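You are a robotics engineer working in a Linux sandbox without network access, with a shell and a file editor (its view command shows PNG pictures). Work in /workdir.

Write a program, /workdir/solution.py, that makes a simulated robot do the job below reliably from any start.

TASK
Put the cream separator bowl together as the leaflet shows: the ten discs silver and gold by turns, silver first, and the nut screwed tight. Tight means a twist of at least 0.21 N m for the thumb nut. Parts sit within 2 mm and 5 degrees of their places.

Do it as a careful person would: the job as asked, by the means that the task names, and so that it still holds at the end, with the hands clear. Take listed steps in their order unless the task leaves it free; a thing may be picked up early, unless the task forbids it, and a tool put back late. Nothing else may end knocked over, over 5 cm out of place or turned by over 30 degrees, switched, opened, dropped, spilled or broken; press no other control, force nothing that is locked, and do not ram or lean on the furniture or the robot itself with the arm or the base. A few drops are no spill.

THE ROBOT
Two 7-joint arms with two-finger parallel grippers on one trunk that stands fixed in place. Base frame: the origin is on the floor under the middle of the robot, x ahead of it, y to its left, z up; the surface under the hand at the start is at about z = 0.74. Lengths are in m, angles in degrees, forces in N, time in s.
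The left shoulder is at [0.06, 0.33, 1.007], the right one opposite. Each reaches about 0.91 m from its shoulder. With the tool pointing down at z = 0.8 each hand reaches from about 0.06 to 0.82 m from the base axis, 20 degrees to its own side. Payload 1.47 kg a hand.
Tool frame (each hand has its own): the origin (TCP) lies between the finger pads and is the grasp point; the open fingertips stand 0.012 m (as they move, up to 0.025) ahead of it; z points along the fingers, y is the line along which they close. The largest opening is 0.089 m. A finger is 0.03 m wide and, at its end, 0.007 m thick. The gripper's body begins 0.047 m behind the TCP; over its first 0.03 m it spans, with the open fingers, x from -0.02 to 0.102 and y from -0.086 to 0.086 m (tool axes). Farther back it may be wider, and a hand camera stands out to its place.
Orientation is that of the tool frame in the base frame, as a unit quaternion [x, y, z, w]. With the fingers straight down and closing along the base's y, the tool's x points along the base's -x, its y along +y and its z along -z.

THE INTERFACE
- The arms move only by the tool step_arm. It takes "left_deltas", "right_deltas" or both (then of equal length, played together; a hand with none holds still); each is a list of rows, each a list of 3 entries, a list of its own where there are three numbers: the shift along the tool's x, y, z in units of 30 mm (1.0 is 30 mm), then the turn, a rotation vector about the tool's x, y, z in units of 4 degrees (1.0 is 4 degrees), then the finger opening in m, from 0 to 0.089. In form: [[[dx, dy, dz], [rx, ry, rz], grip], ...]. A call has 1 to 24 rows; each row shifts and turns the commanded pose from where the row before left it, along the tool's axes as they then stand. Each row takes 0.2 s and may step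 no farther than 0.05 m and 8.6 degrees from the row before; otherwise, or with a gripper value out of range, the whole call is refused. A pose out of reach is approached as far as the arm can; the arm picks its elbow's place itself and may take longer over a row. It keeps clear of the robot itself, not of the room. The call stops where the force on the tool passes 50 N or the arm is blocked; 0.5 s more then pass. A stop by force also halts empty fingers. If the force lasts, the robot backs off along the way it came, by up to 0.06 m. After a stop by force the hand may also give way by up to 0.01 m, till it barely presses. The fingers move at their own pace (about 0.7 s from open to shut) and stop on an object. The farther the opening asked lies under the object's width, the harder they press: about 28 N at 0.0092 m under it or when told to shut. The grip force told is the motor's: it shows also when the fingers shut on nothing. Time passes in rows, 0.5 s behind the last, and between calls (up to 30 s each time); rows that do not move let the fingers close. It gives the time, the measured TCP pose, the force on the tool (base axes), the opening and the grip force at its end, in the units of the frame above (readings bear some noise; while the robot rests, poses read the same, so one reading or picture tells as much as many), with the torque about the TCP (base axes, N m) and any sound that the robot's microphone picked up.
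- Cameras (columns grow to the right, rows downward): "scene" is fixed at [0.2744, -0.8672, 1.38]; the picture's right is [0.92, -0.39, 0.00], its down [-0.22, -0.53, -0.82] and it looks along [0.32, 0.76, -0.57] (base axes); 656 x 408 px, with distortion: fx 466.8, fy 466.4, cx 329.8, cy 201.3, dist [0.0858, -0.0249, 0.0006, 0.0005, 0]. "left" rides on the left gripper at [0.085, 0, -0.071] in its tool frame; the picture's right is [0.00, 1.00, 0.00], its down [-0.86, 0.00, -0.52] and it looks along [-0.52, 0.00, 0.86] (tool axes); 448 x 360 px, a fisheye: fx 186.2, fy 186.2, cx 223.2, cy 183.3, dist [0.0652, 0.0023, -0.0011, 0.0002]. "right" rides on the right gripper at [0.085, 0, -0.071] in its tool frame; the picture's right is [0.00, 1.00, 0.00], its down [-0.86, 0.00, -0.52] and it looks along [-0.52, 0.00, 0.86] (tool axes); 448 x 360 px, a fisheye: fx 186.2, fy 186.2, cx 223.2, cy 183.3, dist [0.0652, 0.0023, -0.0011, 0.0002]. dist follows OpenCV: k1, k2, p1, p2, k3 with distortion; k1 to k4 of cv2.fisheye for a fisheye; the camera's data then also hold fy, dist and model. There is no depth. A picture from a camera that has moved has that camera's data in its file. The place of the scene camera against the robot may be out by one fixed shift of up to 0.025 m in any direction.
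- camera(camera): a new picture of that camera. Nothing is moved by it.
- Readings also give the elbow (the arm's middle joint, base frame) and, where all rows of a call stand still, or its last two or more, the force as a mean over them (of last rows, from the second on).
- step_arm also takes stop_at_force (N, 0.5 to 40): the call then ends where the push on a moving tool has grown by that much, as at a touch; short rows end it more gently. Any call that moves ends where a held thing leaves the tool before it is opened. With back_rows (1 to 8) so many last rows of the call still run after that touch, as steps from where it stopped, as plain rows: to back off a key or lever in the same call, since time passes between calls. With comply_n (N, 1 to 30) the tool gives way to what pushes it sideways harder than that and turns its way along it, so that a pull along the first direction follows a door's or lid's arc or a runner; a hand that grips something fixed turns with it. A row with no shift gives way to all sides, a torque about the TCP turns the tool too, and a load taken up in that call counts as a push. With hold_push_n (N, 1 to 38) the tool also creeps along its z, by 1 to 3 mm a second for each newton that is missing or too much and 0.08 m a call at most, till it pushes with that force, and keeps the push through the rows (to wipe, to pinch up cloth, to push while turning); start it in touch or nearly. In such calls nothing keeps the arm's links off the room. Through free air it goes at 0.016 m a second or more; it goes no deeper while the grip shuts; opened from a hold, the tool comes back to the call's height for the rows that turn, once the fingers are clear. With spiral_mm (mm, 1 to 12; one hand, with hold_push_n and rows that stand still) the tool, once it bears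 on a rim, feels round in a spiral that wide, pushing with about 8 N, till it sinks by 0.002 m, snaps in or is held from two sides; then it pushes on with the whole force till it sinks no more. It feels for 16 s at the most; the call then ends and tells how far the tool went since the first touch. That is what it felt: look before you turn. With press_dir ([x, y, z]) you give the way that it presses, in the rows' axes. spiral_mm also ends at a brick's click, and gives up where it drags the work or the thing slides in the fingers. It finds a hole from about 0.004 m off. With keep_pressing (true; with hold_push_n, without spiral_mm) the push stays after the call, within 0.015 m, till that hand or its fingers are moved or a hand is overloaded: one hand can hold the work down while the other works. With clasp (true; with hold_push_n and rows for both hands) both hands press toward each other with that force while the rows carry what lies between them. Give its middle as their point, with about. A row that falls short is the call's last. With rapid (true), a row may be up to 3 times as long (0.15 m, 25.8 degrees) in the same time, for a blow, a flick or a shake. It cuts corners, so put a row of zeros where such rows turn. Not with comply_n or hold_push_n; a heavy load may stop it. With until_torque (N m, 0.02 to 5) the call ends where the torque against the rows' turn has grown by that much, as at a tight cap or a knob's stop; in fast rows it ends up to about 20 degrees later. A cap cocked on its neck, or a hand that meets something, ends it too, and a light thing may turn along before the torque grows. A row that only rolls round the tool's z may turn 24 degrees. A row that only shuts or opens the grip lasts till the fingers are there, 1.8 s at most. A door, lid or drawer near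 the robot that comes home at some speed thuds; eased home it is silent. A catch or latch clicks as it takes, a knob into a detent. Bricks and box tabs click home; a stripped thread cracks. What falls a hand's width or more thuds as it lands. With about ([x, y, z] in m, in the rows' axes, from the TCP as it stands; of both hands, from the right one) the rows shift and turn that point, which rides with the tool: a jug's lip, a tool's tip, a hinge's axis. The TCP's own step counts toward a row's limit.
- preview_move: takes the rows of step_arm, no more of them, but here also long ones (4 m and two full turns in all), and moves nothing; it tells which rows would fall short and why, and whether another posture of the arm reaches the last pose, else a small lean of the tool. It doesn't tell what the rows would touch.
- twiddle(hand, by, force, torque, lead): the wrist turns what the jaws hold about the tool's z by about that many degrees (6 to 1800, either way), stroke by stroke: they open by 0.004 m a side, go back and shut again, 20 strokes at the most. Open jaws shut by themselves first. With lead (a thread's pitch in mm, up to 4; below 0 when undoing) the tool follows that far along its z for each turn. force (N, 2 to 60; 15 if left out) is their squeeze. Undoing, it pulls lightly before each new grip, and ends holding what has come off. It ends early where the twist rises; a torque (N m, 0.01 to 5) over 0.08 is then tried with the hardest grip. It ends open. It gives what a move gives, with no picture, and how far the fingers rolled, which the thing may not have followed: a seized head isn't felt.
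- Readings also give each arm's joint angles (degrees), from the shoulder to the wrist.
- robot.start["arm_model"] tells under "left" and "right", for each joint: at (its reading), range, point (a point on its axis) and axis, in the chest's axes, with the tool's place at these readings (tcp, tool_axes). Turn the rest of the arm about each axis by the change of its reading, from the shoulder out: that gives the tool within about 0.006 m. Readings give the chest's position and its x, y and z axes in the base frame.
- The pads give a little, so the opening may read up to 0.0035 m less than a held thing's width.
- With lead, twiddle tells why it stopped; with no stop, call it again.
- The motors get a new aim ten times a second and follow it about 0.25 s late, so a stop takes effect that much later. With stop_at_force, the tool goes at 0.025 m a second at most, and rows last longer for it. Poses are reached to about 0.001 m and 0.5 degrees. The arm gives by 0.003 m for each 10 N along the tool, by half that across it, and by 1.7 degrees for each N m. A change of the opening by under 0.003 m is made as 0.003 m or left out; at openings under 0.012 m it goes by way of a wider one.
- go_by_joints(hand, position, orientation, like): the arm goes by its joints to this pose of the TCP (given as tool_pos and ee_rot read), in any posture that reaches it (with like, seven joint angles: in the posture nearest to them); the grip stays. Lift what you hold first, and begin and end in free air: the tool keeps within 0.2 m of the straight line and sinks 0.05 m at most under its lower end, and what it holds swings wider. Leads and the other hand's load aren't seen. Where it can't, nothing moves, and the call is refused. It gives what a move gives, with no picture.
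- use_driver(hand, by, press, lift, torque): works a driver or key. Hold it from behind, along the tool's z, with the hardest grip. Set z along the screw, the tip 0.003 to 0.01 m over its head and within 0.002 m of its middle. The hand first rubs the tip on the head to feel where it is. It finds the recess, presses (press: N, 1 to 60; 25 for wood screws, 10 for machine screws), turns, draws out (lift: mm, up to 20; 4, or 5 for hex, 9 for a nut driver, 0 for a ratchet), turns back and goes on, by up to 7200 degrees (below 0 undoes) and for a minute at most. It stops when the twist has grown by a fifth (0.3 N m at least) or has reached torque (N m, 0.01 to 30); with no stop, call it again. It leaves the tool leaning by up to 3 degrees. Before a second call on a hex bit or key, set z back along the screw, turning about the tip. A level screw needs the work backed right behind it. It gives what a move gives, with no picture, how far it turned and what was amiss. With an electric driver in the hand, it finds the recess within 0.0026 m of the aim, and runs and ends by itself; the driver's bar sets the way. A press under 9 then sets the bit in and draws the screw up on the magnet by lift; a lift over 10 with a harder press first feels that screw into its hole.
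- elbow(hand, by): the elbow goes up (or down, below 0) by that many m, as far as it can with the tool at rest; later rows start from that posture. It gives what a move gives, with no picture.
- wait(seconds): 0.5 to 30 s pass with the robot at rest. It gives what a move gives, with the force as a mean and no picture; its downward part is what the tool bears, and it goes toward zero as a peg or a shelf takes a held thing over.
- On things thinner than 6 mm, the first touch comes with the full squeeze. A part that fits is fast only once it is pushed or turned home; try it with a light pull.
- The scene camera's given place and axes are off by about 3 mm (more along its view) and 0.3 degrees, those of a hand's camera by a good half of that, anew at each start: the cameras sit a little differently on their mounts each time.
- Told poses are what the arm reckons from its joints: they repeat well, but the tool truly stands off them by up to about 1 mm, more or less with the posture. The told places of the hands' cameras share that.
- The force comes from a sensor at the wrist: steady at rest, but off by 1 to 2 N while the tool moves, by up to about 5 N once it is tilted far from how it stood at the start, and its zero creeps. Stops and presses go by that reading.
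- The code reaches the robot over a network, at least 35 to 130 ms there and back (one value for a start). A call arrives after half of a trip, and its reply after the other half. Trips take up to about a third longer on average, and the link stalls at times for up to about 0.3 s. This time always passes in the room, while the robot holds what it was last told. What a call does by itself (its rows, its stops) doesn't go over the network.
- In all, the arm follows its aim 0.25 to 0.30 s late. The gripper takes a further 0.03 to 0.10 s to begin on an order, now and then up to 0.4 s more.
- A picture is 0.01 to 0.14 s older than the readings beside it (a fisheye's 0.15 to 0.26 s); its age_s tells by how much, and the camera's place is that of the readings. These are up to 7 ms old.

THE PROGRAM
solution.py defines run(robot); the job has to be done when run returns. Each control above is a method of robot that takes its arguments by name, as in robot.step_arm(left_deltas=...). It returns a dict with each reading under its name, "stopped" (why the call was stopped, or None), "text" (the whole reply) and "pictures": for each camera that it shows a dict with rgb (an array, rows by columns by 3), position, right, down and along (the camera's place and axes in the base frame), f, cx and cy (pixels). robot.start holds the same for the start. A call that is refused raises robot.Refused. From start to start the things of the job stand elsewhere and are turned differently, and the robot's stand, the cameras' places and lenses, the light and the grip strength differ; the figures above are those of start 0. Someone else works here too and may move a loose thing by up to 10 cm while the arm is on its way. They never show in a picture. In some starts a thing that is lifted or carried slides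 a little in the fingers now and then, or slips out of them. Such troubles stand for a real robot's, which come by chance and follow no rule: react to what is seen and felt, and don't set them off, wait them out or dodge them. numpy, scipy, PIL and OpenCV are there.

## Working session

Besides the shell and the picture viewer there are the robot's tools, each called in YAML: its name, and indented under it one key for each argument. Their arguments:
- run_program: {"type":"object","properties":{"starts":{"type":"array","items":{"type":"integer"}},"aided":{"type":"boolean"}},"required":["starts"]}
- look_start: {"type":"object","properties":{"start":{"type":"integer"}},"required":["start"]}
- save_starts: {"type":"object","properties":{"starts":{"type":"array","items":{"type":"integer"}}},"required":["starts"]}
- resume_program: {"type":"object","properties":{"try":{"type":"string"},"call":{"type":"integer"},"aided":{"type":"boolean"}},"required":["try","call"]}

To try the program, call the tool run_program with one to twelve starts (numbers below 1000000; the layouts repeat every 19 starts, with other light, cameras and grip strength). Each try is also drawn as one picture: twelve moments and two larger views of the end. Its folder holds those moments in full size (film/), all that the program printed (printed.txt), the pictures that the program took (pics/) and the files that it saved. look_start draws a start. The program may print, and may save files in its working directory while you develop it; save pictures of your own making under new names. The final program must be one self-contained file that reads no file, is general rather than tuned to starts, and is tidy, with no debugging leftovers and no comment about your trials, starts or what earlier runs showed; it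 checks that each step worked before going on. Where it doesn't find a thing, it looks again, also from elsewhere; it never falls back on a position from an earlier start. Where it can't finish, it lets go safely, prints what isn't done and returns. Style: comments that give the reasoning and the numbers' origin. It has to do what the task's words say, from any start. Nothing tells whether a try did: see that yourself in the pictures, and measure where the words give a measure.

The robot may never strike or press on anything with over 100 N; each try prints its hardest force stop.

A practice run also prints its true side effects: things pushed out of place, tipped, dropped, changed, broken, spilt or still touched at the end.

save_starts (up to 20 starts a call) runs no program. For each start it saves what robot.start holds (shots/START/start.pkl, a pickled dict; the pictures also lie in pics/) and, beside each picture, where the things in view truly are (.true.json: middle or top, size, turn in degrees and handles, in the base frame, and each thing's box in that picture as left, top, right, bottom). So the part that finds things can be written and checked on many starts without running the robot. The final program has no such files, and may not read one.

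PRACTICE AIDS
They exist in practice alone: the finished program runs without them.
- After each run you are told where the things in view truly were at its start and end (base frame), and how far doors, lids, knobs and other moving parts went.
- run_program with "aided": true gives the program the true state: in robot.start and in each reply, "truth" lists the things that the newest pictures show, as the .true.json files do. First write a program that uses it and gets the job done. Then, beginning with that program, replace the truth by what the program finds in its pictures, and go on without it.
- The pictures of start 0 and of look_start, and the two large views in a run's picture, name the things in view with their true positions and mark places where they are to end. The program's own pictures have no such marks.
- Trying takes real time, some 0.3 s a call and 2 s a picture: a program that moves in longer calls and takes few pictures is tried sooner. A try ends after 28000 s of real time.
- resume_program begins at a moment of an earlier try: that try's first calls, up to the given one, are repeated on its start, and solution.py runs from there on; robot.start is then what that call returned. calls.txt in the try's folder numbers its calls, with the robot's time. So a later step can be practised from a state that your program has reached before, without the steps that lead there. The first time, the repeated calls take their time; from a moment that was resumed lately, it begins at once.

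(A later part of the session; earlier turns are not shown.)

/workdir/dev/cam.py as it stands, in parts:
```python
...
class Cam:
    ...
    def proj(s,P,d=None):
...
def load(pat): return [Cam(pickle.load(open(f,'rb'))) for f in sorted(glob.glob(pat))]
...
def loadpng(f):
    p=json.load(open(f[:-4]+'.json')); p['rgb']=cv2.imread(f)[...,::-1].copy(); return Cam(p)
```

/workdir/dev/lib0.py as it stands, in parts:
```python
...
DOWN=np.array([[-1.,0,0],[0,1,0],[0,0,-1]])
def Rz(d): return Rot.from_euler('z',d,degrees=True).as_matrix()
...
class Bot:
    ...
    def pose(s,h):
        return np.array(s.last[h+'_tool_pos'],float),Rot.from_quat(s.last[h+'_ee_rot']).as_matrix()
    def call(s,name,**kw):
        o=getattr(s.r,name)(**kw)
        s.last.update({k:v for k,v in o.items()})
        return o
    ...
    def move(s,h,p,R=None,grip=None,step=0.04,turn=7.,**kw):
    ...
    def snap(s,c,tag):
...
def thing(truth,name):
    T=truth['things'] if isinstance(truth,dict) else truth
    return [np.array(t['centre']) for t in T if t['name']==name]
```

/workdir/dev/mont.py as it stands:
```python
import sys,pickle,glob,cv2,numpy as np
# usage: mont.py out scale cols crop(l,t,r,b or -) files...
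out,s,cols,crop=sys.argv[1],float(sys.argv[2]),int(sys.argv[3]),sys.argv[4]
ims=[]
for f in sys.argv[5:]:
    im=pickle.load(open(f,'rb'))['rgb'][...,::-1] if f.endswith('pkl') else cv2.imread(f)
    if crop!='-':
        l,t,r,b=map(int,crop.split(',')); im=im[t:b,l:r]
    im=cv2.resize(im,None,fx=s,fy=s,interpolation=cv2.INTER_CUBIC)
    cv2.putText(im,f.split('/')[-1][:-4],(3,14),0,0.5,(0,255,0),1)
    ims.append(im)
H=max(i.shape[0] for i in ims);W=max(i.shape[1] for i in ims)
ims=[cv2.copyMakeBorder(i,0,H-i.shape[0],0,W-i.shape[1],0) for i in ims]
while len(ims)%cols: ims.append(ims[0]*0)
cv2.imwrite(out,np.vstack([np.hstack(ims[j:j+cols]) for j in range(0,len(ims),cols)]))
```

View /workdir/v/a.png

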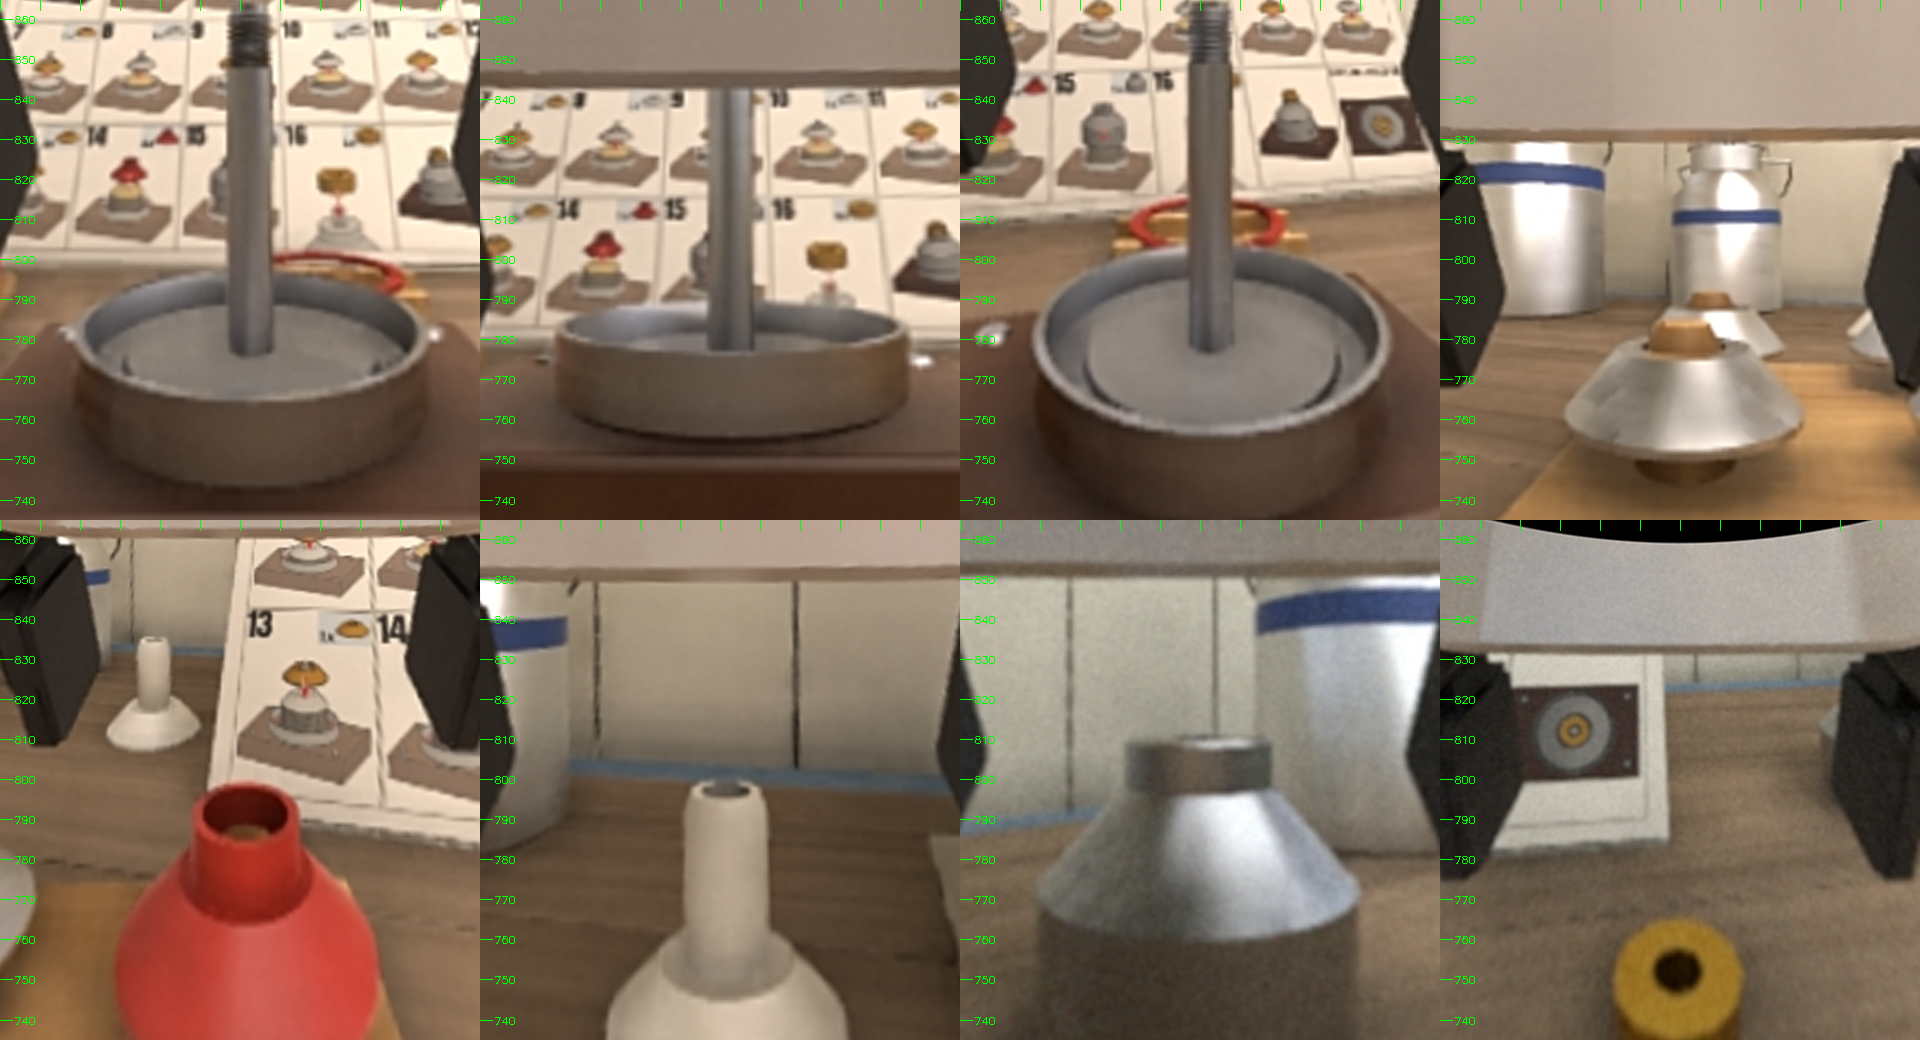

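```bash
cd /workdir/dev; cat > fit0.py <<'E'
from cam import *
def solid(profile):
    m=np.zeros((1500,600),np.uint8); cv2.fillPoly(m,[np.round(np.array(profile)*10).astype(np.int32)],1)
    return cv2.erode(m,np.ones((7,7),np.uint8),borderType=cv2.BORDER_REPLICATE)
def visible(m,P,o):
    # P,o in part frame, mm
    v=o-P; v/=np.linalg.norm(v,axis=1)[:,None]
    Q=P[:,None]+v[:,None]*np.arange(1,130,.7)[None,:,None]
    r=(np.hypot(Q[...,0],Q[...,1])*10).astype(int); z=(Q[...,2]*10).astype(int)
    ok=(r<600)&(z>=0)&(z<1500)
    return ~(m[np.clip(z,0,1499),np.clip(r,0,599)]*ok).any(1)
HM=np.ones((360,448),np.uint8)
cv2.fillPoly(HM,[np.array([[0,360],[0,285],[108,258],[139,205],[152,205],[165,243],[152,290],[296,290],[283,243],[296,205],[311,205],[340,258],[448,285],[448,360]])],0)
def search(c,uv,n,L):
    if not hasattr(c,'im'): c.im=cv2.GaussianBlur(c.rgb.astype(np.float32),(0,0),0.6)
    s=np.arange(-L-1,L+1.01,0.25); t=np.c_[-n[:,1],n[:,0]]; a=0
    for k in(-1,0,1):
        Q=(uv[:,None]+n[:,None]*s[None,:,None]+t[:,None]*k).astype(np.float32)
        a=a+cv2.remap(c.im,Q[...,0],Q[...,1],cv2.INTER_CUBIC)/3
    g=np.linalg.norm(a[:,4:]-a[:,:-4],axis=2); s=s[2:-2]
    pk=(g[:,1:-1]>=g[:,2:])&(g[:,1:-1]>g[:,:-2])
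    sc=g[:,1:-1]*pk*np.exp(-.5*(s[1:-1]/L)**2); i=sc.argmax(1)+1; k=np.arange(len(uv))
    y0,y1,y2=g[k,i-1],g[k,i],g[k,i+1]
    return s[i]+0.25*np.clip(.5*(y0-y2)/np.minimum(y0-2*y1+y2,-1e-6),-1,1),y1*(sc.max(1)>0)
def fit(views,parts,Ls=(3,2,1.5,1.2,1.2),z0=0.74,d0=None,dsig=1):
    # parts: dict name-> dict(xy, prof, circles [(r,z)], lines [(r,z0,z1)], views idx)
    x=[np.zeros(6) if d0 is None else d0]; off={};k=6
    for nm,p in parts.items():
        off[nm]=k; v=np.r_[p['xy'],np.ravel(p['circles']),[l[0] for l in p.get('lines',[])]]; x.append(v); k+=len(v); p['m']=solid(p['prof'])
    x=np.concatenate(x); x0=x.copy(); sig=np.ones(len(x))*2; sig[:3]=1.5*dsig; sig[3:6]=0.2*dsig
    for nm,p in parts.items():
        sig[off[nm]:off[nm]+2]=p.get('sxy',10)
        for j,(a,b) in p.get('fix',{}).items(): sig[off[nm]+2+2*j]=a; sig[off[nm]+3+2*j]=b
    D=lambda x:np.r_[x[:3]/1000,np.radians(x[3:6])]
    def pts(x,nm,c,e=0):
        p=parts[nm];o=off[nm];cx,cy=x[o:o+2];out=[];ids=[]
        for j in range(len(p['circles'])):
            r,z=x[o+2+2*j:o+4+2*j]; n=int(p['circles'][j][0]*2.5)+10; a=np.arange(n)*2*np.pi/n+e
            out.append(np.c_[r*np.cos(a),r*np.sin(a),z+0*a]); ids+=[j]*n
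        for j,l in enumerate(p.get('lines',[])):
            r=x[o+2+2*len(p['circles'])+j]; v=c.o[:2]*1000-[cx,cy]; az=np.arctan2(v[1],v[0]); da=np.arccos(min(1,r/np.linalg.norm(v)))
            z=np.arange(l[1],l[2],2.)+e
            for sg in(-1,1): out.append(np.c_[r*np.cos(az+sg*da)+0*z,r*np.sin(az+sg*da)+0*z,z]); ids+=[100+j]*len(z)
        return np.vstack(out),np.array([cx,cy,z0*1000]),np.array(ids)
    for L in Ls:
        obs=[]
        for nm,p in parts.items():
            for i in p['views']:
                c=views[i]; P,ce,ids=pts(x,nm,c); P2=pts(x,nm,c,1e-3)[0]
                uv=c.proj((P+ce)/1000,D(x)); t=c.proj((P2+ce)/1000,D(x))-uv; t/=np.linalg.norm(t,axis=1)[:,None]; n=np.c_[-t[:,1],t[:,0]]
                ok=visible(p['m'],pts(x0,nm,c)[0],c.o*1000-ce)&(np.linalg.norm(uv-c.c,axis=1)<175)
                ok&=HM[np.clip(uv[:,1],0,359).astype(int),np.clip(uv[:,0],0,447).astype(int)]>0
                d,g=search(c,uv,n,L); ok&=g>5
                obs.append((nm,c,ok,(uv+n*d[:,None])[ok],n[ok],np.minimum(g[ok]/20,1),ids[ok]))
        def res(x):
            r=[]
            for nm,c,ok,q,n,w,ids in obs:
                P,ce,_=pts(x,nm,c); r.append(((c.proj((P[ok]+ce)/1000,D(x))-q)*n).sum(1)*w/0.4)
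            e=np.concatenate(r); e=np.sign(e)*np.sqrt(np.log1p(e*e))
            return np.r_[e,(x-x0)/sig]
        x=least_squares(res,x).x
    print('cam',np.round(x[:6],2))
    for nm,p in parts.items():
        o=off[nm]; print(nm,np.round(x[o:o+2],2))
        for j in list(range(len(p['circles'])))+[100+j for j in range(len(p.get('lines',[])))]:
            e=[];W=[]
            for nm2,c,ok,q,n,w,ids in obs:
                if nm2==nm:
                    P,ce,_=pts(x,nm,c); e+=list(((c.proj((P[ok]+ce)/1000,D(x))-q)*n).sum(1)[ids==j]);W+=list(w[ids==j])
            print('   ',j,np.round(x[o+2+2*j:o+4+2*j],2) if j<100 else np.round(x[o+2+2*len(p['circles'])+j-100],2),len(e),'med',np.round(np.median(np.abs(e)),2) if e else 0,'w',np.round(np.mean(W),2) if W else 0)
    ims=[]
    for nm,c,ok,q,n,w,ids in obs:
        P,ce,_=pts(x,nm,c); uv=c.proj((P[ok]+ce)/1000,D(x))
        if len(uv)==0: continue
        m=(uv.max(0)+uv.min(0))/2; s=380/(np.ptp(uv,axis=0).max()+10)
        M=np.array([[s,0,200-s*m[0]],[0,s,200-s*m[1]]]); im=cv2.warpAffine(c.rgb[...,::-1],M,(400,400),flags=cv2.INTER_CUBIC)
        for u in uv: cv2.circle(im,tuple(np.round(M@np.r_[u,1]).astype(int)),1,(0,255,0),-1)
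        ims.append(im)
    return x,ims
def sheet(ims,f,cols=4):
    ims=list(ims)
    while len(ims)%cols: ims.append(ims[0]*0)
    cv2.imwrite(f,np.vstack([np.hstack(ims[j:j+cols]) for j in range(0,len(ims),cols)]))
E
cat > m1.py <<'E'
from fit0 import *
C=load('../runs/003_start0/snap_*')+[loadpng(f'../runs/002_start0/pics/{n}_left.png') for n in('047','050','054')]
parts=dict(
 base=dict(xy=[508,-99.5],prof=[(0,0),(44,0),(44,43),(41.5,43),(41.5,35),(32,35),(32,38),(5.5,38),(5.5,127),(0,127)],circles=[(44,43),(41.5,43),(32,38),(5,127),(44,23)],lines=[(5.5,45,105)],views=[7,8,9,10,11,12,13,14,15]),
 silver=dict(xy=[623,138],sxy=.3,prof=[(0,23),(30,23),(30,24),(16,40),(8,40),(8,46),(0,46)],circles=[(30,23.5),(16,40),(11,40),(7,46)],views=[23,22,17],fix={1:(2,.3)}),
 silver2=dict(xy=[522,203],sxy=.3,prof=[(0,23),(30,23),(30,24),(16,40),(8,40),(8,46),(0,46)],circles=[(30,23.5),(16,40),(11,40),(7,46)],views=[16,23],fix={1:(2,.3)}),
 neck=dict(xy=[642,54],sxy=.3,prof=[(0,21),(32,21),(32,22),(15,40),(13.5,54),(11,54),(11,44),(0,44)],circles=[(32,21.5),(15,40),(13.5,54),(11,54)],views=[17,22],fix={0:(.2,1),2:(2,.3)}),
 carrier=dict(xy=[801,147],sxy=.3,prof=[(0,0),(30,0),(30,2),(16,17),(10.5,17),(10.5,53),(8.5,59),(0,59)],circles=[(30,2),(16,17),(8.5,59),(6.5,59)],lines=[(10.5,22,50)],views=[18,24],fix={0:(.2,1),2:(2,.3),3:(2,.3)}))
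x,ims=fit(C,parts); sheet(ims,'../v/a.png',6)
E
python3 m1.py
```

```text
cam [ 1.25  1.08 -1.69  0.14 -0.1  -0.13]
base [509.3  -99.57]
    0 [42.53 46.  ] 993 med 0.41 w 0.97
    1 [42.53 45.99] 934 med 0.4 w 0.96
    2 [31.7  38.98] 596 med 0.5 w 0.79
    3 [  5.32 126.19] 121 med 0.46 w 0.92
    4 [41.42 21.15] 201 med 0.66 w 0.81
    100 4.35 427 med 0.46 w 0.85
silver [624.85 136.73]
    0 [30.14 24.92] 155 med 0.22 w 0.89
    1 [16.99 40.35] 113 med 0.23 w 0.92
    2 [10.94 40.3 ] 77 med 0.19 w 0.91
    3 [ 6.94 46.15] 64 med 0.23 w 0.85
silver2 [522.48 203.49]
    0 [29.47 24.67] 51 med 0.13 w 0.91
    1 [13.19 40.43] 42 med 0.24 w 0.91
    2 [10.65 39.58] 28 med 0.13 w 0.98
    3 [ 9.62 47.62] 18 med 0.39 w 0.91
neck [642.91  53.57]
    0 [32.09 21.17] 94 med 0.31 w 0.89
    1 [15.77 41.09] 31 med 0.3 w 0.85
    2 [12.16 54.01] 74 med 0.62 w 0.92
    3 [11.7  53.68] 63 med 0.51 w 0.92
carrier [801.34 148.09]
    0 [30.04 -0.23] 115 med 0.19 w 0.97
    1 [18.03 17.31] 63 med 0.43 w 0.91
    2 [ 7.33 58.72] 61 med 0.3 w 0.98
    3 [ 7.3  58.71] 51 med 0.4 w 0.98
    100 10.17 49 med 0.66 w 0.89
```

View /workdir/v/a.png

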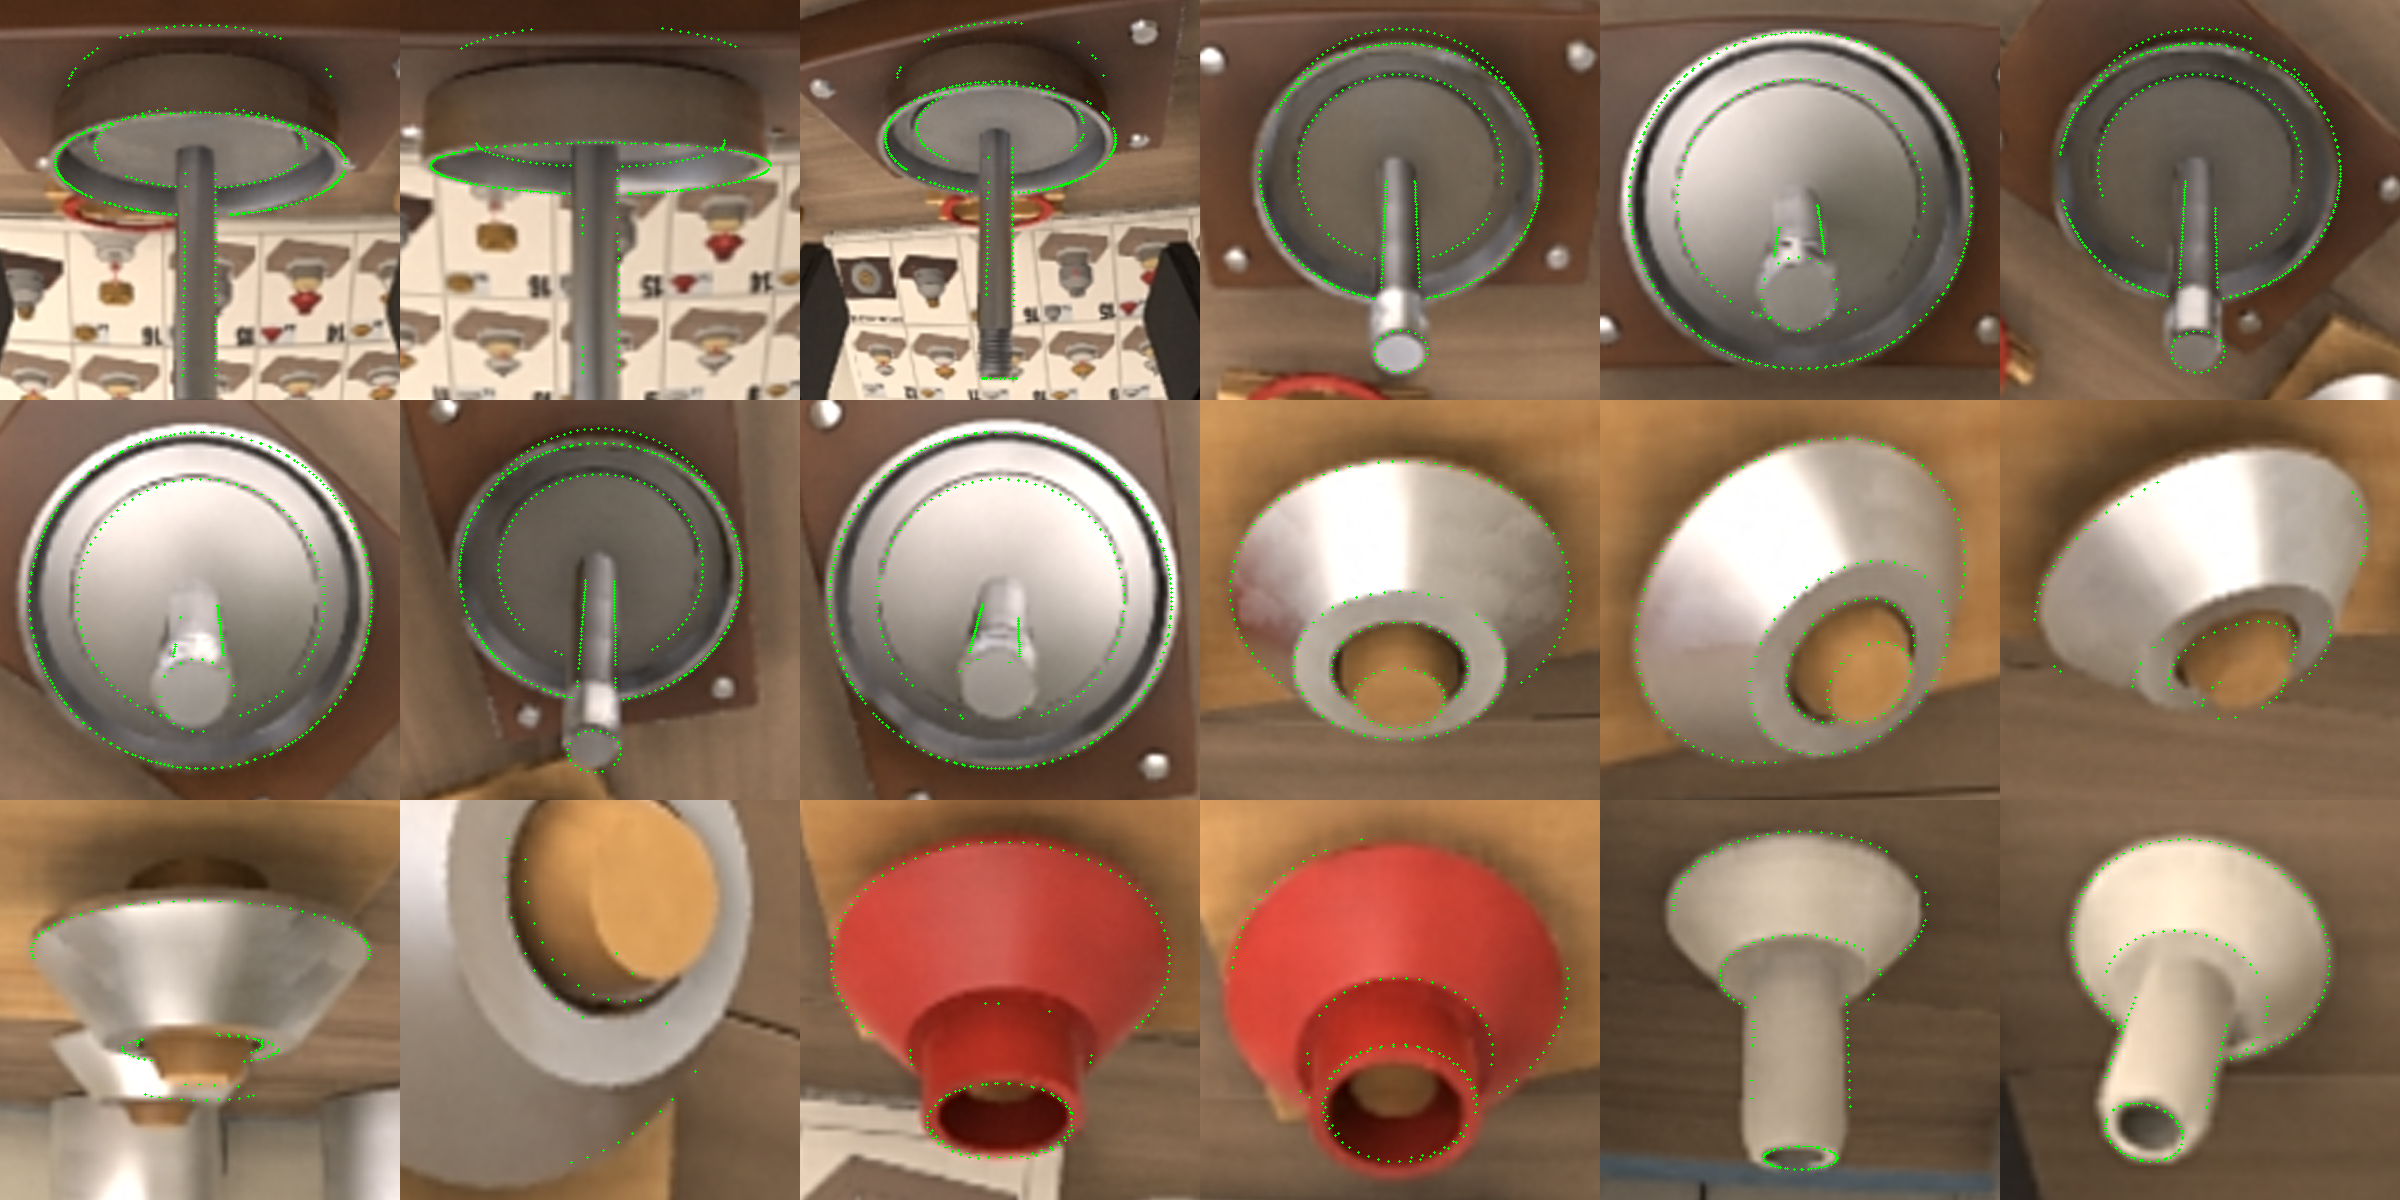

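```bash
cd /workdir; cat > dev/e3.py <<'E'
def q(R): return Rot.from_matrix(R).as_quat().tolist()
def run(robot):
    b=Bot(robot)
    def gj(h,p,R,like):
        o=b.call('go_by_joints',hand=h,position=list(p),orientation=q(R),like=like); print(h,'GJ',o['t'],o[h+'_tool_pos'],o[h+'_joint angles'],o['stopped'])
    gj('left',[0.42,0.33,1.0],Rz(45)@DOWN,[0,0,0,100,0,80,-135])
    gj('right',[0.42,-0.33,1.0],Rz(-45)@DOWN,[0,0,0,100,0,80,-135])
    h='left'; B=np.array([0.5093,-0.0996]); R=Rz(20)@DOWN
    for p in ([.5,.1,.92],[.6,.2,.92],[*B,0.90]):
        b.move(h,p,R)
        for i in range(2):
            o=b.call('wait',seconds=0.5); print('  wait',np.round((b.pose(h)[0]-p)*1000,1))
        for i in range(4): b.move(h,p,R)
    for i in range(8): b.move(h,[*B,0.90-0.003*i],R)
    b.move(h,[*B,0.835],R,step=0.01)
    o=b.call('step_arm',left_deltas=[[[0,0,0.06],[0,0,0],0.089]]*17,stop_at_force=3)
    print('palm',o['stopped'],o['left_tool_pos'],o['left_ft_force']); b.snap('scene','palm')
    b.move(h,[*B,0.92],R)
    b.move(h,[0.42,0.33,1.0],Rz(45)@DOWN)
    # ring by its diameter, right hand
    h='right'; T=robot.start['truth']; c=thing(T,'rubber ring')[0]
    R=Rz(-98)@DOWN
    b.move(h,[0.55,-0.2,0.95],R)
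    b.move(h,[c[0],c[1],0.80],R); b.move(h,[c[0],c[1],0.80],R); b.snap(h,'ring')
    b.move(h,[c[0],c[1],0.769],R,step=0.01); b.move(h,[c[0],c[1],0.769],R); b.snap(h,'ring')
    for w in (0.082,0.078,0.075,0.072,0.069):
        b.move(h,[c[0],c[1],0.769],R,grip=w); o=b.call('wait',seconds=0.5); print(w,o['right_width'],o['right_gripper_force']); b.snap(h,'ring%d'%(w*1000))
    b.move(h,[c[0],c[1],0.80],R,step=0.01); b.snap(h,'up');b.snap('scene','up')
    print(b.last['truth'][0])
E
cat dev/lib0.py dev/e3.py > solution.py
```

```text
(no output)
```

run_program:
  starts: [0]
  aided: true

```text
start 0: the program ran to its end; ended at 61 s after 61 calls; force stops 0; side effects: none; picture: runs/004_start0/film.png
truly, at the start (base frame, m): rubber ring middle [0.648, -0.135, 0.757], turned -98.0 degrees; disc carrier middle [0.801, 0.147, 0.769], turned 79.0 degrees; silver disc middle [0.522, 0.203, 0.771], turned -77.0 degrees; gold disc middle [0.477, -0.272, 0.771], turned -109.0 degrees; silver disc middle [0.541, 0.12, 0.771], turned -77.0 degrees; gold disc middle [0.448, -0.353, 0.771], turned -109.0 degrees; silver disc middle [0.56, 0.036, 0.771], turned -77.0 degrees; gold disc middle [0.42, -0.434, 0.771], turned -109.0 degrees; silver disc middle [0.604, 0.222, 0.771], turned -77.0 degrees; gold disc middle [0.556, -0.299, 0.771], turned -109.0 degrees; silver disc middle [0.623, 0.138, 0.771], turned -77.0 degrees; gold disc middle [0.528, -0.38, 0.771], turned -109.0 degrees; necked disc middle [0.642, 0.054, 0.777], turned -77.0 degrees; bowl hood middle [0.737, -0.457, 0.775], turned 84.0 degrees; thumb nut middle [0.644, -0.323, 0.747], turned 18.0 degrees; peg board middle [0.488, -0.367, 0.763], turned -109.0 degrees
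truly, at the end (base frame, m): rubber ring middle [0.648, -0.136, 0.757], turned -98.0 degrees; disc carrier middle [0.801, 0.147, 0.769], turned 79.0 degrees; silver disc middle [0.522, 0.203, 0.771], turned -77.0 degrees; gold disc middle [0.477, -0.272, 0.771], turned -109.0 degrees; silver disc middle [0.541, 0.12, 0.771], turned -77.0 degrees; gold disc middle [0.448, -0.353, 0.771], turned -109.0 degrees; silver disc middle [0.56, 0.036, 0.771], turned -77.0 degrees; gold disc middle [0.42, -0.434, 0.771], turned -109.0 degrees; silver disc middle [0.604, 0.222, 0.771], turned -77.0 degrees; gold disc middle [0.556, -0.299, 0.771], turned -109.0 degrees; silver disc middle [0.623, 0.138, 0.771], turned -77.0 degrees; gold disc middle [0.528, -0.38, 0.771], turned -109.0 degrees; necked disc middle [0.642, 0.054, 0.777], turned -77.0 degrees; bowl hood middle [0.737, -0.457, 0.775], turned 84.0 degrees; thumb nut middle [0.644, -0.323, 0.747], turned 18.0 degrees; ring rest middle [0.648, -0.135, 0.748], turned -98.0 degrees
 t 31.6 err mm [-0.1  0.  -0.5] deg [-0.11 -0.02  0.17] F [-0.4, 0.4, -0.1] w 0.0889 0.1 [55.3, 34.9, -15.3, 84.4, 10.0, 61.9, -121.9]
left t 33.3 err mm [0.2 0.2 0.2] deg [-0.02  0.11  0.17] F [-0.1, 0.0, 0.3] w 0.0889 0.1 [54.5, 37.9, -14.0, 86.7, 10.4, 56.7, -122.3]
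palm stopped in row 11 (left hand): the force on the tool changed by as much as was asked; the commanded pose now lies on the row's line, as far along as the tool got [0.509, -0.0991, 0.8195] [-1.0, 0.4, 1.5]
left t 37.4 err mm [ 0.1 -0.5  0. ] deg [-0.02  0.11  0.15] F [-0.3, 0.5, 0.6] w 0.0889 0.1 [53.3, 32.7, -13.0, 80.5, 7.7, 67.7, -120.5]
left t 41.2 err mm [ 2.7 -0.5  1.8] deg [ 0.06  0.15 -0.48] F [-0.5, 0.2, 0.6] w 0.0889 0.1 [36.8, -26.1, -31.4, 132.4, -14.0, 71.0, -122.7]
right t 43.4 err mm [ 0.4 -0.1  0.3] deg [-0.25 -0.06 -0.19] F [0.0, -0.1, -0.3] w 0.0889 0.1 [35.3, 8.5, -21.5, 110.1, 3.1, 62.0, -69.2]
right t 45.2 err mm [-0.5  0.6 -0.1] deg [ 0.16 -0.01  0.3 ] F [0.0, 0.0, -0.5] w 0.0889 0.1 [31.6, 40.8, -16.8, 88.8, 13.9, 52.4, -72.2]
right t 46.0 err mm [0.4 0.5 0.2] deg [ 0.08 -0.09 -0.19] F [-0.3, -0.1, -0.3] w 0.0889 0.0 [31.6, 40.9, -16.9, 88.7, 14.0, 52.4, -71.8]
right t 47.5 err mm [-1.  -0.4 -0.1] deg [ 0.08 -0.09 -0.19] F [-0.1, -0.5, -0.2] w 0.0889 0.0 [31.0, 43.6, -15.9, 89.6, 14.6, 48.7, -72.2]
right t 48.3 err mm [0.2 0.5 0.4] deg [-0.32  0.02  0.3 ] F [0.0, -0.2, -0.2] w 0.0889 0.2 [31.1, 44.0, -16.0, 88.7, 14.2, 49.4, -72.2]
right t 49.1 err mm [0.3 0.5 0.4] deg [ 0.25  0.06 -0.11] F [0.0, 0.0, -0.1] w 0.0819 0.0 [30.8, 43.9, -15.7, 88.9, 14.6, 49.2, -72.2]
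0.082 0.0819 0.1
right t 51.0 err mm [ 0.1 -0.8  0. ] deg [ 0.25  0.06 -0.11] F [0.0, 0.0, -0.4] w 0.078 0.2 [30.7, 43.8, -15.7, 89.1, 14.6, 49.1, -72.3]
0.078 0.0784 0.8
right t 53.5 err mm [-0.5  0.8 -0.8] deg [-0.31  0.18  0.46] F [0.2, 0.5, 0.0] w 0.0752 0.4 [31.0, 44.1, -15.8, 88.7, 14.2, 49.5, -72.3]
0.075 0.0756 0.6
right t 55.5 err mm [ 0.3 -0.3  0. ] deg [ 0.25  0.06 -0.11] F [0.0, 0.1, -0.4] w 0.0728 0.9 [30.7, 43.9, -15.7, 88.9, 14.6, 49.2, -72.2]
0.072 0.0728 0.2
right t 57.9 err mm [-0.6  0.3  0.2] deg [-0.11 -0.4  -0.11] F [-0.1, 0.0, -0.1] w 0.0693 0.2 [31.1, 43.5, -15.9, 89.7, 14.4, 48.4, -72.0]
0.069 0.0689 0.7
right t 60.4 err mm [-0.3 -0.5 -0.2] deg [-0.23  0.26 -0.11] F [-0.1, 0.0, -0.7] w 0.0683 0.0 [31.1, 41.0, -16.3, 88.3, 13.1, 52.9, -71.2]
{'name': 'rubber ring', 'centre': [0.648, -0.136, 0.757], 'size': [0.078, 0.078, 0.003], 'yaw': -98.0, 'tilt': 0, 'foot_top_z': [0.756, 0.759]}
```

```bash
cd /workdir; R=runs/004_start0; head -32 $R/printed.txt | cut -c1-75; python3 dev/mont.py v/a.png 2 4 104,130,344,300 $R/snap_00[1-8]*
```

```text
left GJ 1.2 [0.4196, 0.3309, 1.0005] [32.6, -25.9, -28.2, 133.2, -12.2, 70.
right GJ 2.7 [0.4207, -0.3296, 0.9995] [32.9, -25.7, -28.1, 133.2, -12.7, 7
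left t 4.9 err mm [-0.7 -0.7 -0.6] deg [-0.13  0.09  0.04] F [-0.1, -0.5, 0
  wait [-0.6 -0.5 -0.4]
  wait [-0.6 -0.5 -0.5]
left t 7.8 err mm [-0.1  0.6  0.5] deg [-0.13  0.09  0.04] F [0.1, 0.1, 0.2
left t 8.6 err mm [-0.3 -0.6 -0.7] deg [-0.13  0.09  0.04] F [0.0, 0.0, 0.1
left t 9.4 err mm [0.3 0.8 0.6] deg [ 0.36 -0.05  0.04] F [-0.2, -0.2, 0.0]
left t 10.2 err mm [ 0.   0.1 -0.5] deg [-0.13  0.09 -0.08] F [0.0, 0.1, 0.
left t 11.7 err mm [0.5 0.4 0.6] deg [-0.07 -0.25  0.04] F [-0.2, 0.2, 0.0]
  wait [ 0.2 -0.9  0.8]
  wait [ 0.2 -0.9  0.8]
left t 14.7 err mm [ 0.6 -0.3 -0.3] deg [ 0.23  0.04 -0.08] F [0.0, 0.3, 0.
left t 15.4 err mm [-0.2  0.5 -0.2] deg [-0.17  0.32 -0.08] F [-0.7, 0.1, 0
left t 16.3 err mm [-0.7 -0.5  0.9] deg [ 0.06 -0.34 -0.08] F [-0.4, -0.3, 
left t 17.1 err mm [ 0.   0.4 -0.7] deg [-0.17  0.32 -0.08] F [-0.4, 0.0, 0
left t 19.3 err mm [ 1.3 -0.9  0.2] deg [0.   0.   0.28] F [-0.1, 0.3, -0.2
  wait [ 1.6 -0.7 -0.6]
  wait [ 1.6 -0.7 -0.6]
left t 22.2 err mm [ 0.2 -0.1  0.4] deg [-0.11 -0.02  0.17] F [-0.1, 0.1, 0
left t 23.0 err mm [ 0.  -0.2 -0.5] deg [ 0.38 -0.17 -0.3 ] F [-0.1, -0.1, 
left t 23.8 err mm [-0.6  0.2  0.8] deg [-0.11 -0.02  0.15] F [0.0, 0.3, 0.
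left t 24.6 err mm [ 0.3 -0.2 -0.6] deg [-0.11 -0.02  0.15] F [-0.3, 0.4, 0
left t 25.6 err mm [ 0.2 -0.1 -0.2] deg [ 0.03  0.47 -0.3 ] F [-0.2, -0.4, 
left t 26.4 err mm [0.1 0.  0.5] deg [-0.11 -0.02  0.15] F [-0.5, 0.0, 0.3]
left t 27.2 err mm [-0.2  0.6  0.4] deg [ 0.27 -0.19  0.17] F [0.0, 0.1, 0.
left t 28.3 err mm [ 0.5  0.  -0.5] deg [-0.11 -0.02 -0.3 ] F [-0.1, 0.3, 0
left t 29.1 err mm [-0.6  0.3  0.5] deg [-0.11 -0.02  0.15] F [-0.3, 0.3, 0
left t 29.9 err mm [ 0.6 -0.4 -0.6] deg [-0.11 -0.02  0.15] F [-0.6, 0.3, 0
left t 30.7 err mm [-0.4 -0.1  0.4] deg [ 0.27 -0.19 -0.3 ] F [0.0, 0.3, 0.
left t 31.6 err mm [-0.1  0.  -0.5] deg [-0.11 -0.02  0.17] F [-0.4, 0.4, -
left t 33.3 err mm [0.2 0.2 0.2] deg [-0.02  0.11  0.17] F [-0.1, 0.0, 0.3]
```

View /workdir/v/a.png

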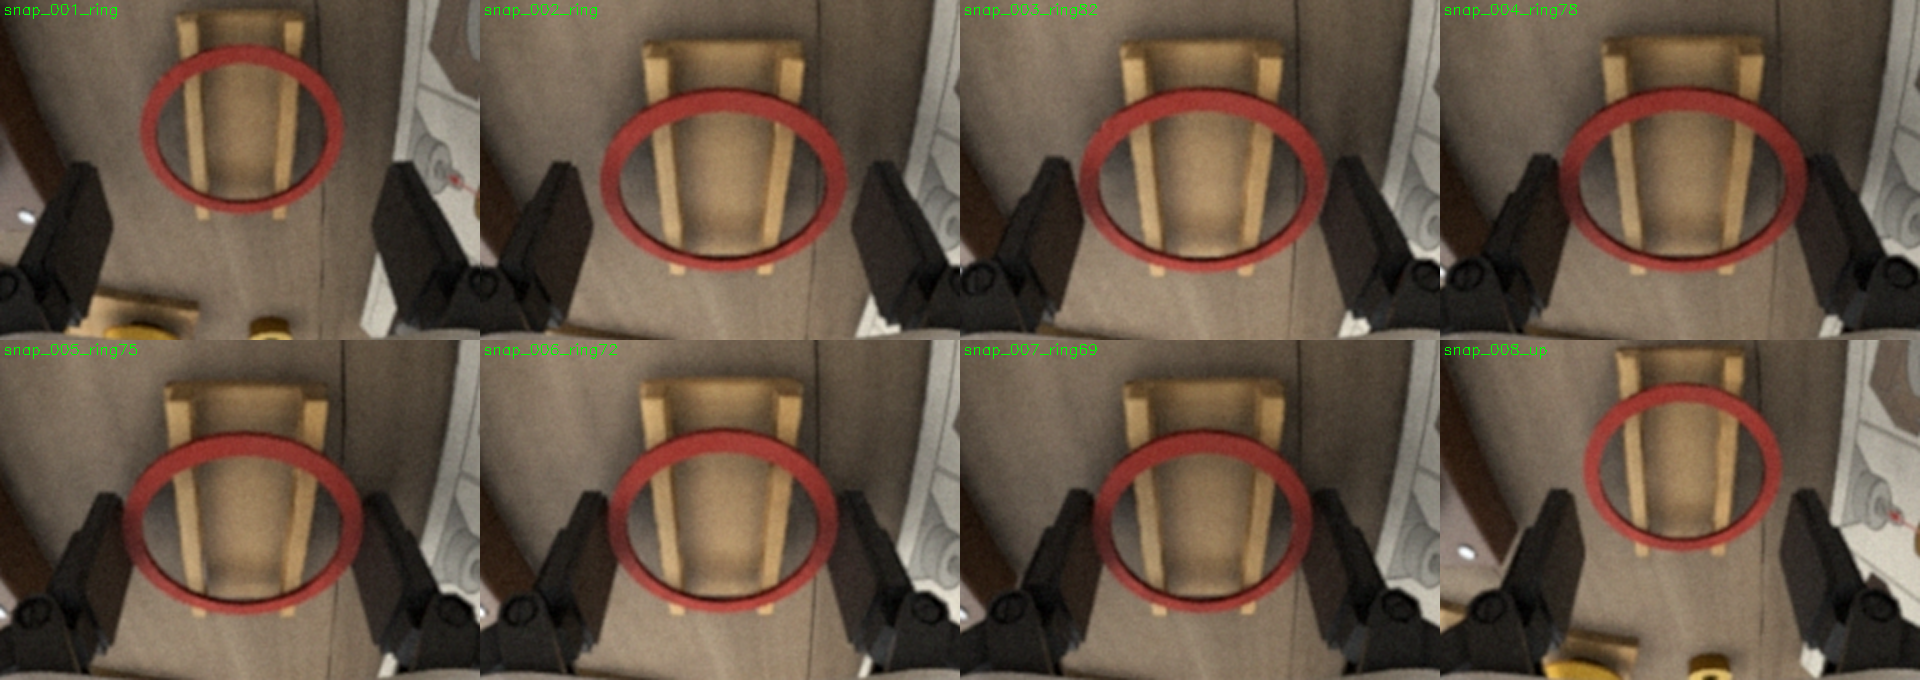

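```bash
cd /workdir; cat > dev/e4.py <<'E'
def q(R): return Rot.from_matrix(R).as_quat().tolist()
def run(robot):
    b=Bot(robot); h='left'
    R=Rz(45)@DOWN; cp=np.array([0.42,0.33,1.0]); cR=R
    b.call('go_by_joints',hand=h,position=list(cp),orientation=q(R),like=[0,0,0,100,0,80,-135])
    def rep(tag):
        p,Q=b.pose(h); print(tag.ljust(10),b.last['t'],np.round((p-cp)*1000,1),np.round(np.degrees(Rot.from_matrix(Q@cR.T).as_rotvec()),2))
    Z=[[0,0,0],[0,0,0],0.089]
    def go(p,R,tail=0,step=0.04,tag='go'):
        nonlocal cp,cR
        rows=b.rows(h,np.array(p),R,0.089,step,7,cp,cR)+[Z]*tail
        b.call('step_arm',left_deltas=rows); cp=np.array(p);cR=R; rep(tag)
    rep('gj')
    for i in range(2): go(cp,cR,tag='zero')
    R=Rz(20)@DOWN
    for p in ([.5,.1,.92],[.6,.2,.92],[.51,-.1,0.92]):
        go(p,R)
        for i in range(3): go(cp,cR,tag='zero')
        go(cp,cR,4,tag='zero5')
    for p in ([.5,.1,.92],[.6,.2,.92],[.51,-.1,0.92]):
        go(p,R,3,tag='tail3')
    for i in range(6): go(cp+[0,0,-0.003],R,tag='down')
    for i in range(6): go(cp+[0.0002,0,0],R,tag='x+.2')
    for i in range(6): go(cp+[-0.0002,0,0],R,tag='x-.2')
    for i in range(6): go(cp+[0,0.0003*(-1)**i,0],R,tag='y+-.3')
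    for i in range(6): go(cp+[0,0,0.02*(-1)**i],R,tag='z+-20',step=0.005)
E
cat dev/lib0.py dev/e4.py > solution.py
```

```text
(no output)
```

run_program:
  starts: [0]

```text
start 0: the program ran to its end; ended at 57 s after 51 calls; force stops 0; side effects: none; picture: runs/005_start0/film.png
truly, at the start (base frame, m): rubber ring middle [0.648, -0.135, 0.757], turned -98.0 degrees; disc carrier middle [0.801, 0.147, 0.769], turned 79.0 degrees; silver disc middle [0.522, 0.203, 0.771], turned -77.0 degrees; gold disc middle [0.477, -0.272, 0.771], turned -109.0 degrees; silver disc middle [0.541, 0.12, 0.771], turned -77.0 degrees; gold disc middle [0.448, -0.353, 0.771], turned -109.0 degrees; silver disc middle [0.56, 0.036, 0.771], turned -77.0 degrees; gold disc middle [0.42, -0.434, 0.771], turned -109.0 degrees; silver disc middle [0.604, 0.222, 0.771], turned -77.0 degrees; gold disc middle [0.556, -0.299, 0.771], turned -109.0 degrees; silver disc middle [0.623, 0.138, 0.771], turned -77.0 degrees; gold disc middle [0.528, -0.38, 0.771], turned -109.0 degrees; necked disc middle [0.642, 0.054, 0.777], turned -77.0 degrees; bowl hood middle [0.737, -0.457, 0.775], turned 84.0 degrees; thumb nut middle [0.644, -0.323, 0.747], turned 18.0 degrees; peg board middle [0.488, -0.367, 0.763], turned -109.0 degrees
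truly, at the end (base frame, m): rubber ring middle [0.648, -0.135, 0.757], turned -98.0 degrees; disc carrier middle [0.801, 0.147, 0.769], turned 79.0 degrees; silver disc middle [0.522, 0.203, 0.771], turned -77.0 degrees; gold disc middle [0.477, -0.272, 0.771], turned -109.0 degrees; silver disc middle [0.541, 0.12, 0.771], turned -77.0 degrees; gold disc middle [0.448, -0.353, 0.771], turned -109.0 degrees; silver disc middle [0.56, 0.036, 0.771], turned -77.0 degrees; gold disc middle [0.42, -0.434, 0.771], turned -109.0 degrees; silver disc middle [0.604, 0.222, 0.771], turned -77.0 degrees; gold disc middle [0.556, -0.299, 0.771], turned -109.0 degrees; silver disc middle [0.623, 0.138, 0.771], turned -77.0 degrees; gold disc middle [0.528, -0.38, 0.771], turned -109.0 degrees; necked disc middle [0.642, 0.054, 0.777], turned -77.0 degrees; bowl hood middle [0.737, -0.457, 0.775], turned 84.0 degrees; thumb nut middle [0.644, -0.323, 0.747], turned 18.0 degrees; ring rest middle [0.648, -0.135, 0.748], turned -98.0 degrees
0.11 0.02 0.04]
zero       5.6 [-0.4 -0.5 -0.1] [ 0.02 -0.11  0.04]
zero       6.4 [-0.4 -0.5 -0.1] [ 0.02 -0.11  0.04]
zero       7.2 [-0.4 -0.5 -0.1] [ 0.02 -0.11  0.04]
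zero5      8.8 [-0.4 -0.5 -0.1] [ 0.02 -0.11  0.04]
go         10.2 [-0.4 -0.7  0.3] [0.   0.   0.04]
zero       11.1 [-0.3 -0.3  0.2] [ 0.02 -0.11  0.04]
zero       11.9 [-0.3 -0.3  0.2] [ 0.02 -0.11  0.04]
zero       12.7 [-0.3 -0.3  0.2] [ 0.02 -0.11  0.04]
zero5      14.3 [-0.4 -0.4  0.2] [ 0.02 -0.11  0.04]
go         16.5 [ 0.  -0.3  0.4] [ 0.15 -0.21  0.15]
zero       17.3 [-0.1 -0.3  0.3] [ 0.02 -0.11 -0.08]
zero       18.1 [-0.1 -0.2  0.3] [ 0.02 -0.11 -0.08]
zero       18.9 [-0.1 -0.2  0.3] [ 0.02 -0.11 -0.08]
zero5      20.6 [-0.1 -0.2  0.3] [ 0.02 -0.11 -0.08]
tail3      23.0 [-0.6 -0.6  0.3] [ 0.02 -0.11 -0.08]
tail3      25.0 [-0.7 -0.8  0.1] [ 0.02 -0.11 -0.08]
tail3      27.8 [ 0.2 -0.6  0. ] [ 0.02 -0.11 -0.08]
down       28.6 [ 0.  -0.5  0. ] [ 0.02 -0.11 -0.08]
down       29.4 [-0.5 -1.4  0.5] [ 0.13 -0.09 -0.08]
down       30.2 [-0.2 -0.7  0.2] [ 0.02 -0.11 -0.08]
down       31.0 [-0.1 -0.8 -0.1] [ 0.13 -0.09 -0.08]
down       31.9 [-0.1 -0.7  0.1] [ 0.13 -0.09 -0.08]
down       32.7 [ 0.1 -0.7 -0.3] [ 0.13 -0.09 -0.08]
x+.2       33.5 [-0.1 -0.8  0.1] [ 0.02 -0.11 -0.08]
x+.2       34.3 [-0.3 -0.8  0. ] [ 0.02 -0.11 -0.08]
x+.2       35.1 [-0.5 -0.8  0. ] [ 0.02 -0.11 -0.08]
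x+.2       35.9 [-0.7 -0.8  0. ] [ 0.02 -0.11 -0.08]
x+.2       36.8 [ 0.1 -1.4  0.1] [ 0.02 -0.11 -0.08]
x+.2       37.6 [-0.1 -1.3  0.1] [ 0.02 -0.11 -0.08]
x-.2       38.4 [ 0.1 -1.4  0.2] [ 0.02 -0.11 -0.08]
x-.2       39.2 [ 0.3 -1.3  0.1] [ 0.02 -0.11 -0.08]
x-.2       40.0 [-0.6 -0.7  0.3] [ 0.02 -0.11 -0.08]
x-.2       40.8 [-0.3 -0.7  0.2] [ 0.02 -0.11 -0.08]
x-.2       41.6 [-0.1 -0.6  0.2] [ 0.02 -0.11 -0.08]
x-.2       42.4 [ 0.  -0.7  0.2] [ 0.02 -0.11 -0.08]
y+-.3      43.2 [ 0.1 -0.9  0.2] [ 0.02 -0.11 -0.08]
y+-.3      44.0 [ 0.  -0.7  0.2] [ 0.02 -0.11 -0.08]
y+-.3      44.9 [ 0.1 -0.9  0.2] [ 0.02 -0.11 -0.08]
y+-.3      45.6 [ 0.1 -0.7  0.2] [ 0.02 -0.11 -0.08]
y+-.3      46.5 [ 0.  -1.   0.2] [ 0.02 -0.11 -0.08]
y+-.3      47.3 [ 0.1 -0.6  0.2] [ 0.02 -0.11 -0.08]
z+-20      48.9 [-0.4 -0.4  0.2] [ 0.04 -0.23 -0.08]
z+-20      50.5 [-0.4 -0.9 -0.7] [ 0.13 -0.09 -0.08]
z+-20      52.1 [-0.3 -0.8  0.6] [ 0.04 -0.23 -0.08]
z+-20      53.7 [-0.7 -0.9 -0.2] [ 0.13 -0.09 -0.08]
z+-20      55.3 [-0.6 -0.9  0.4] [ 0.04 -0.23 -0.08]
z+-20      56.9 [-0.1 -0.7 -0.2] [ 0.13 -0.09 -0.08]
```

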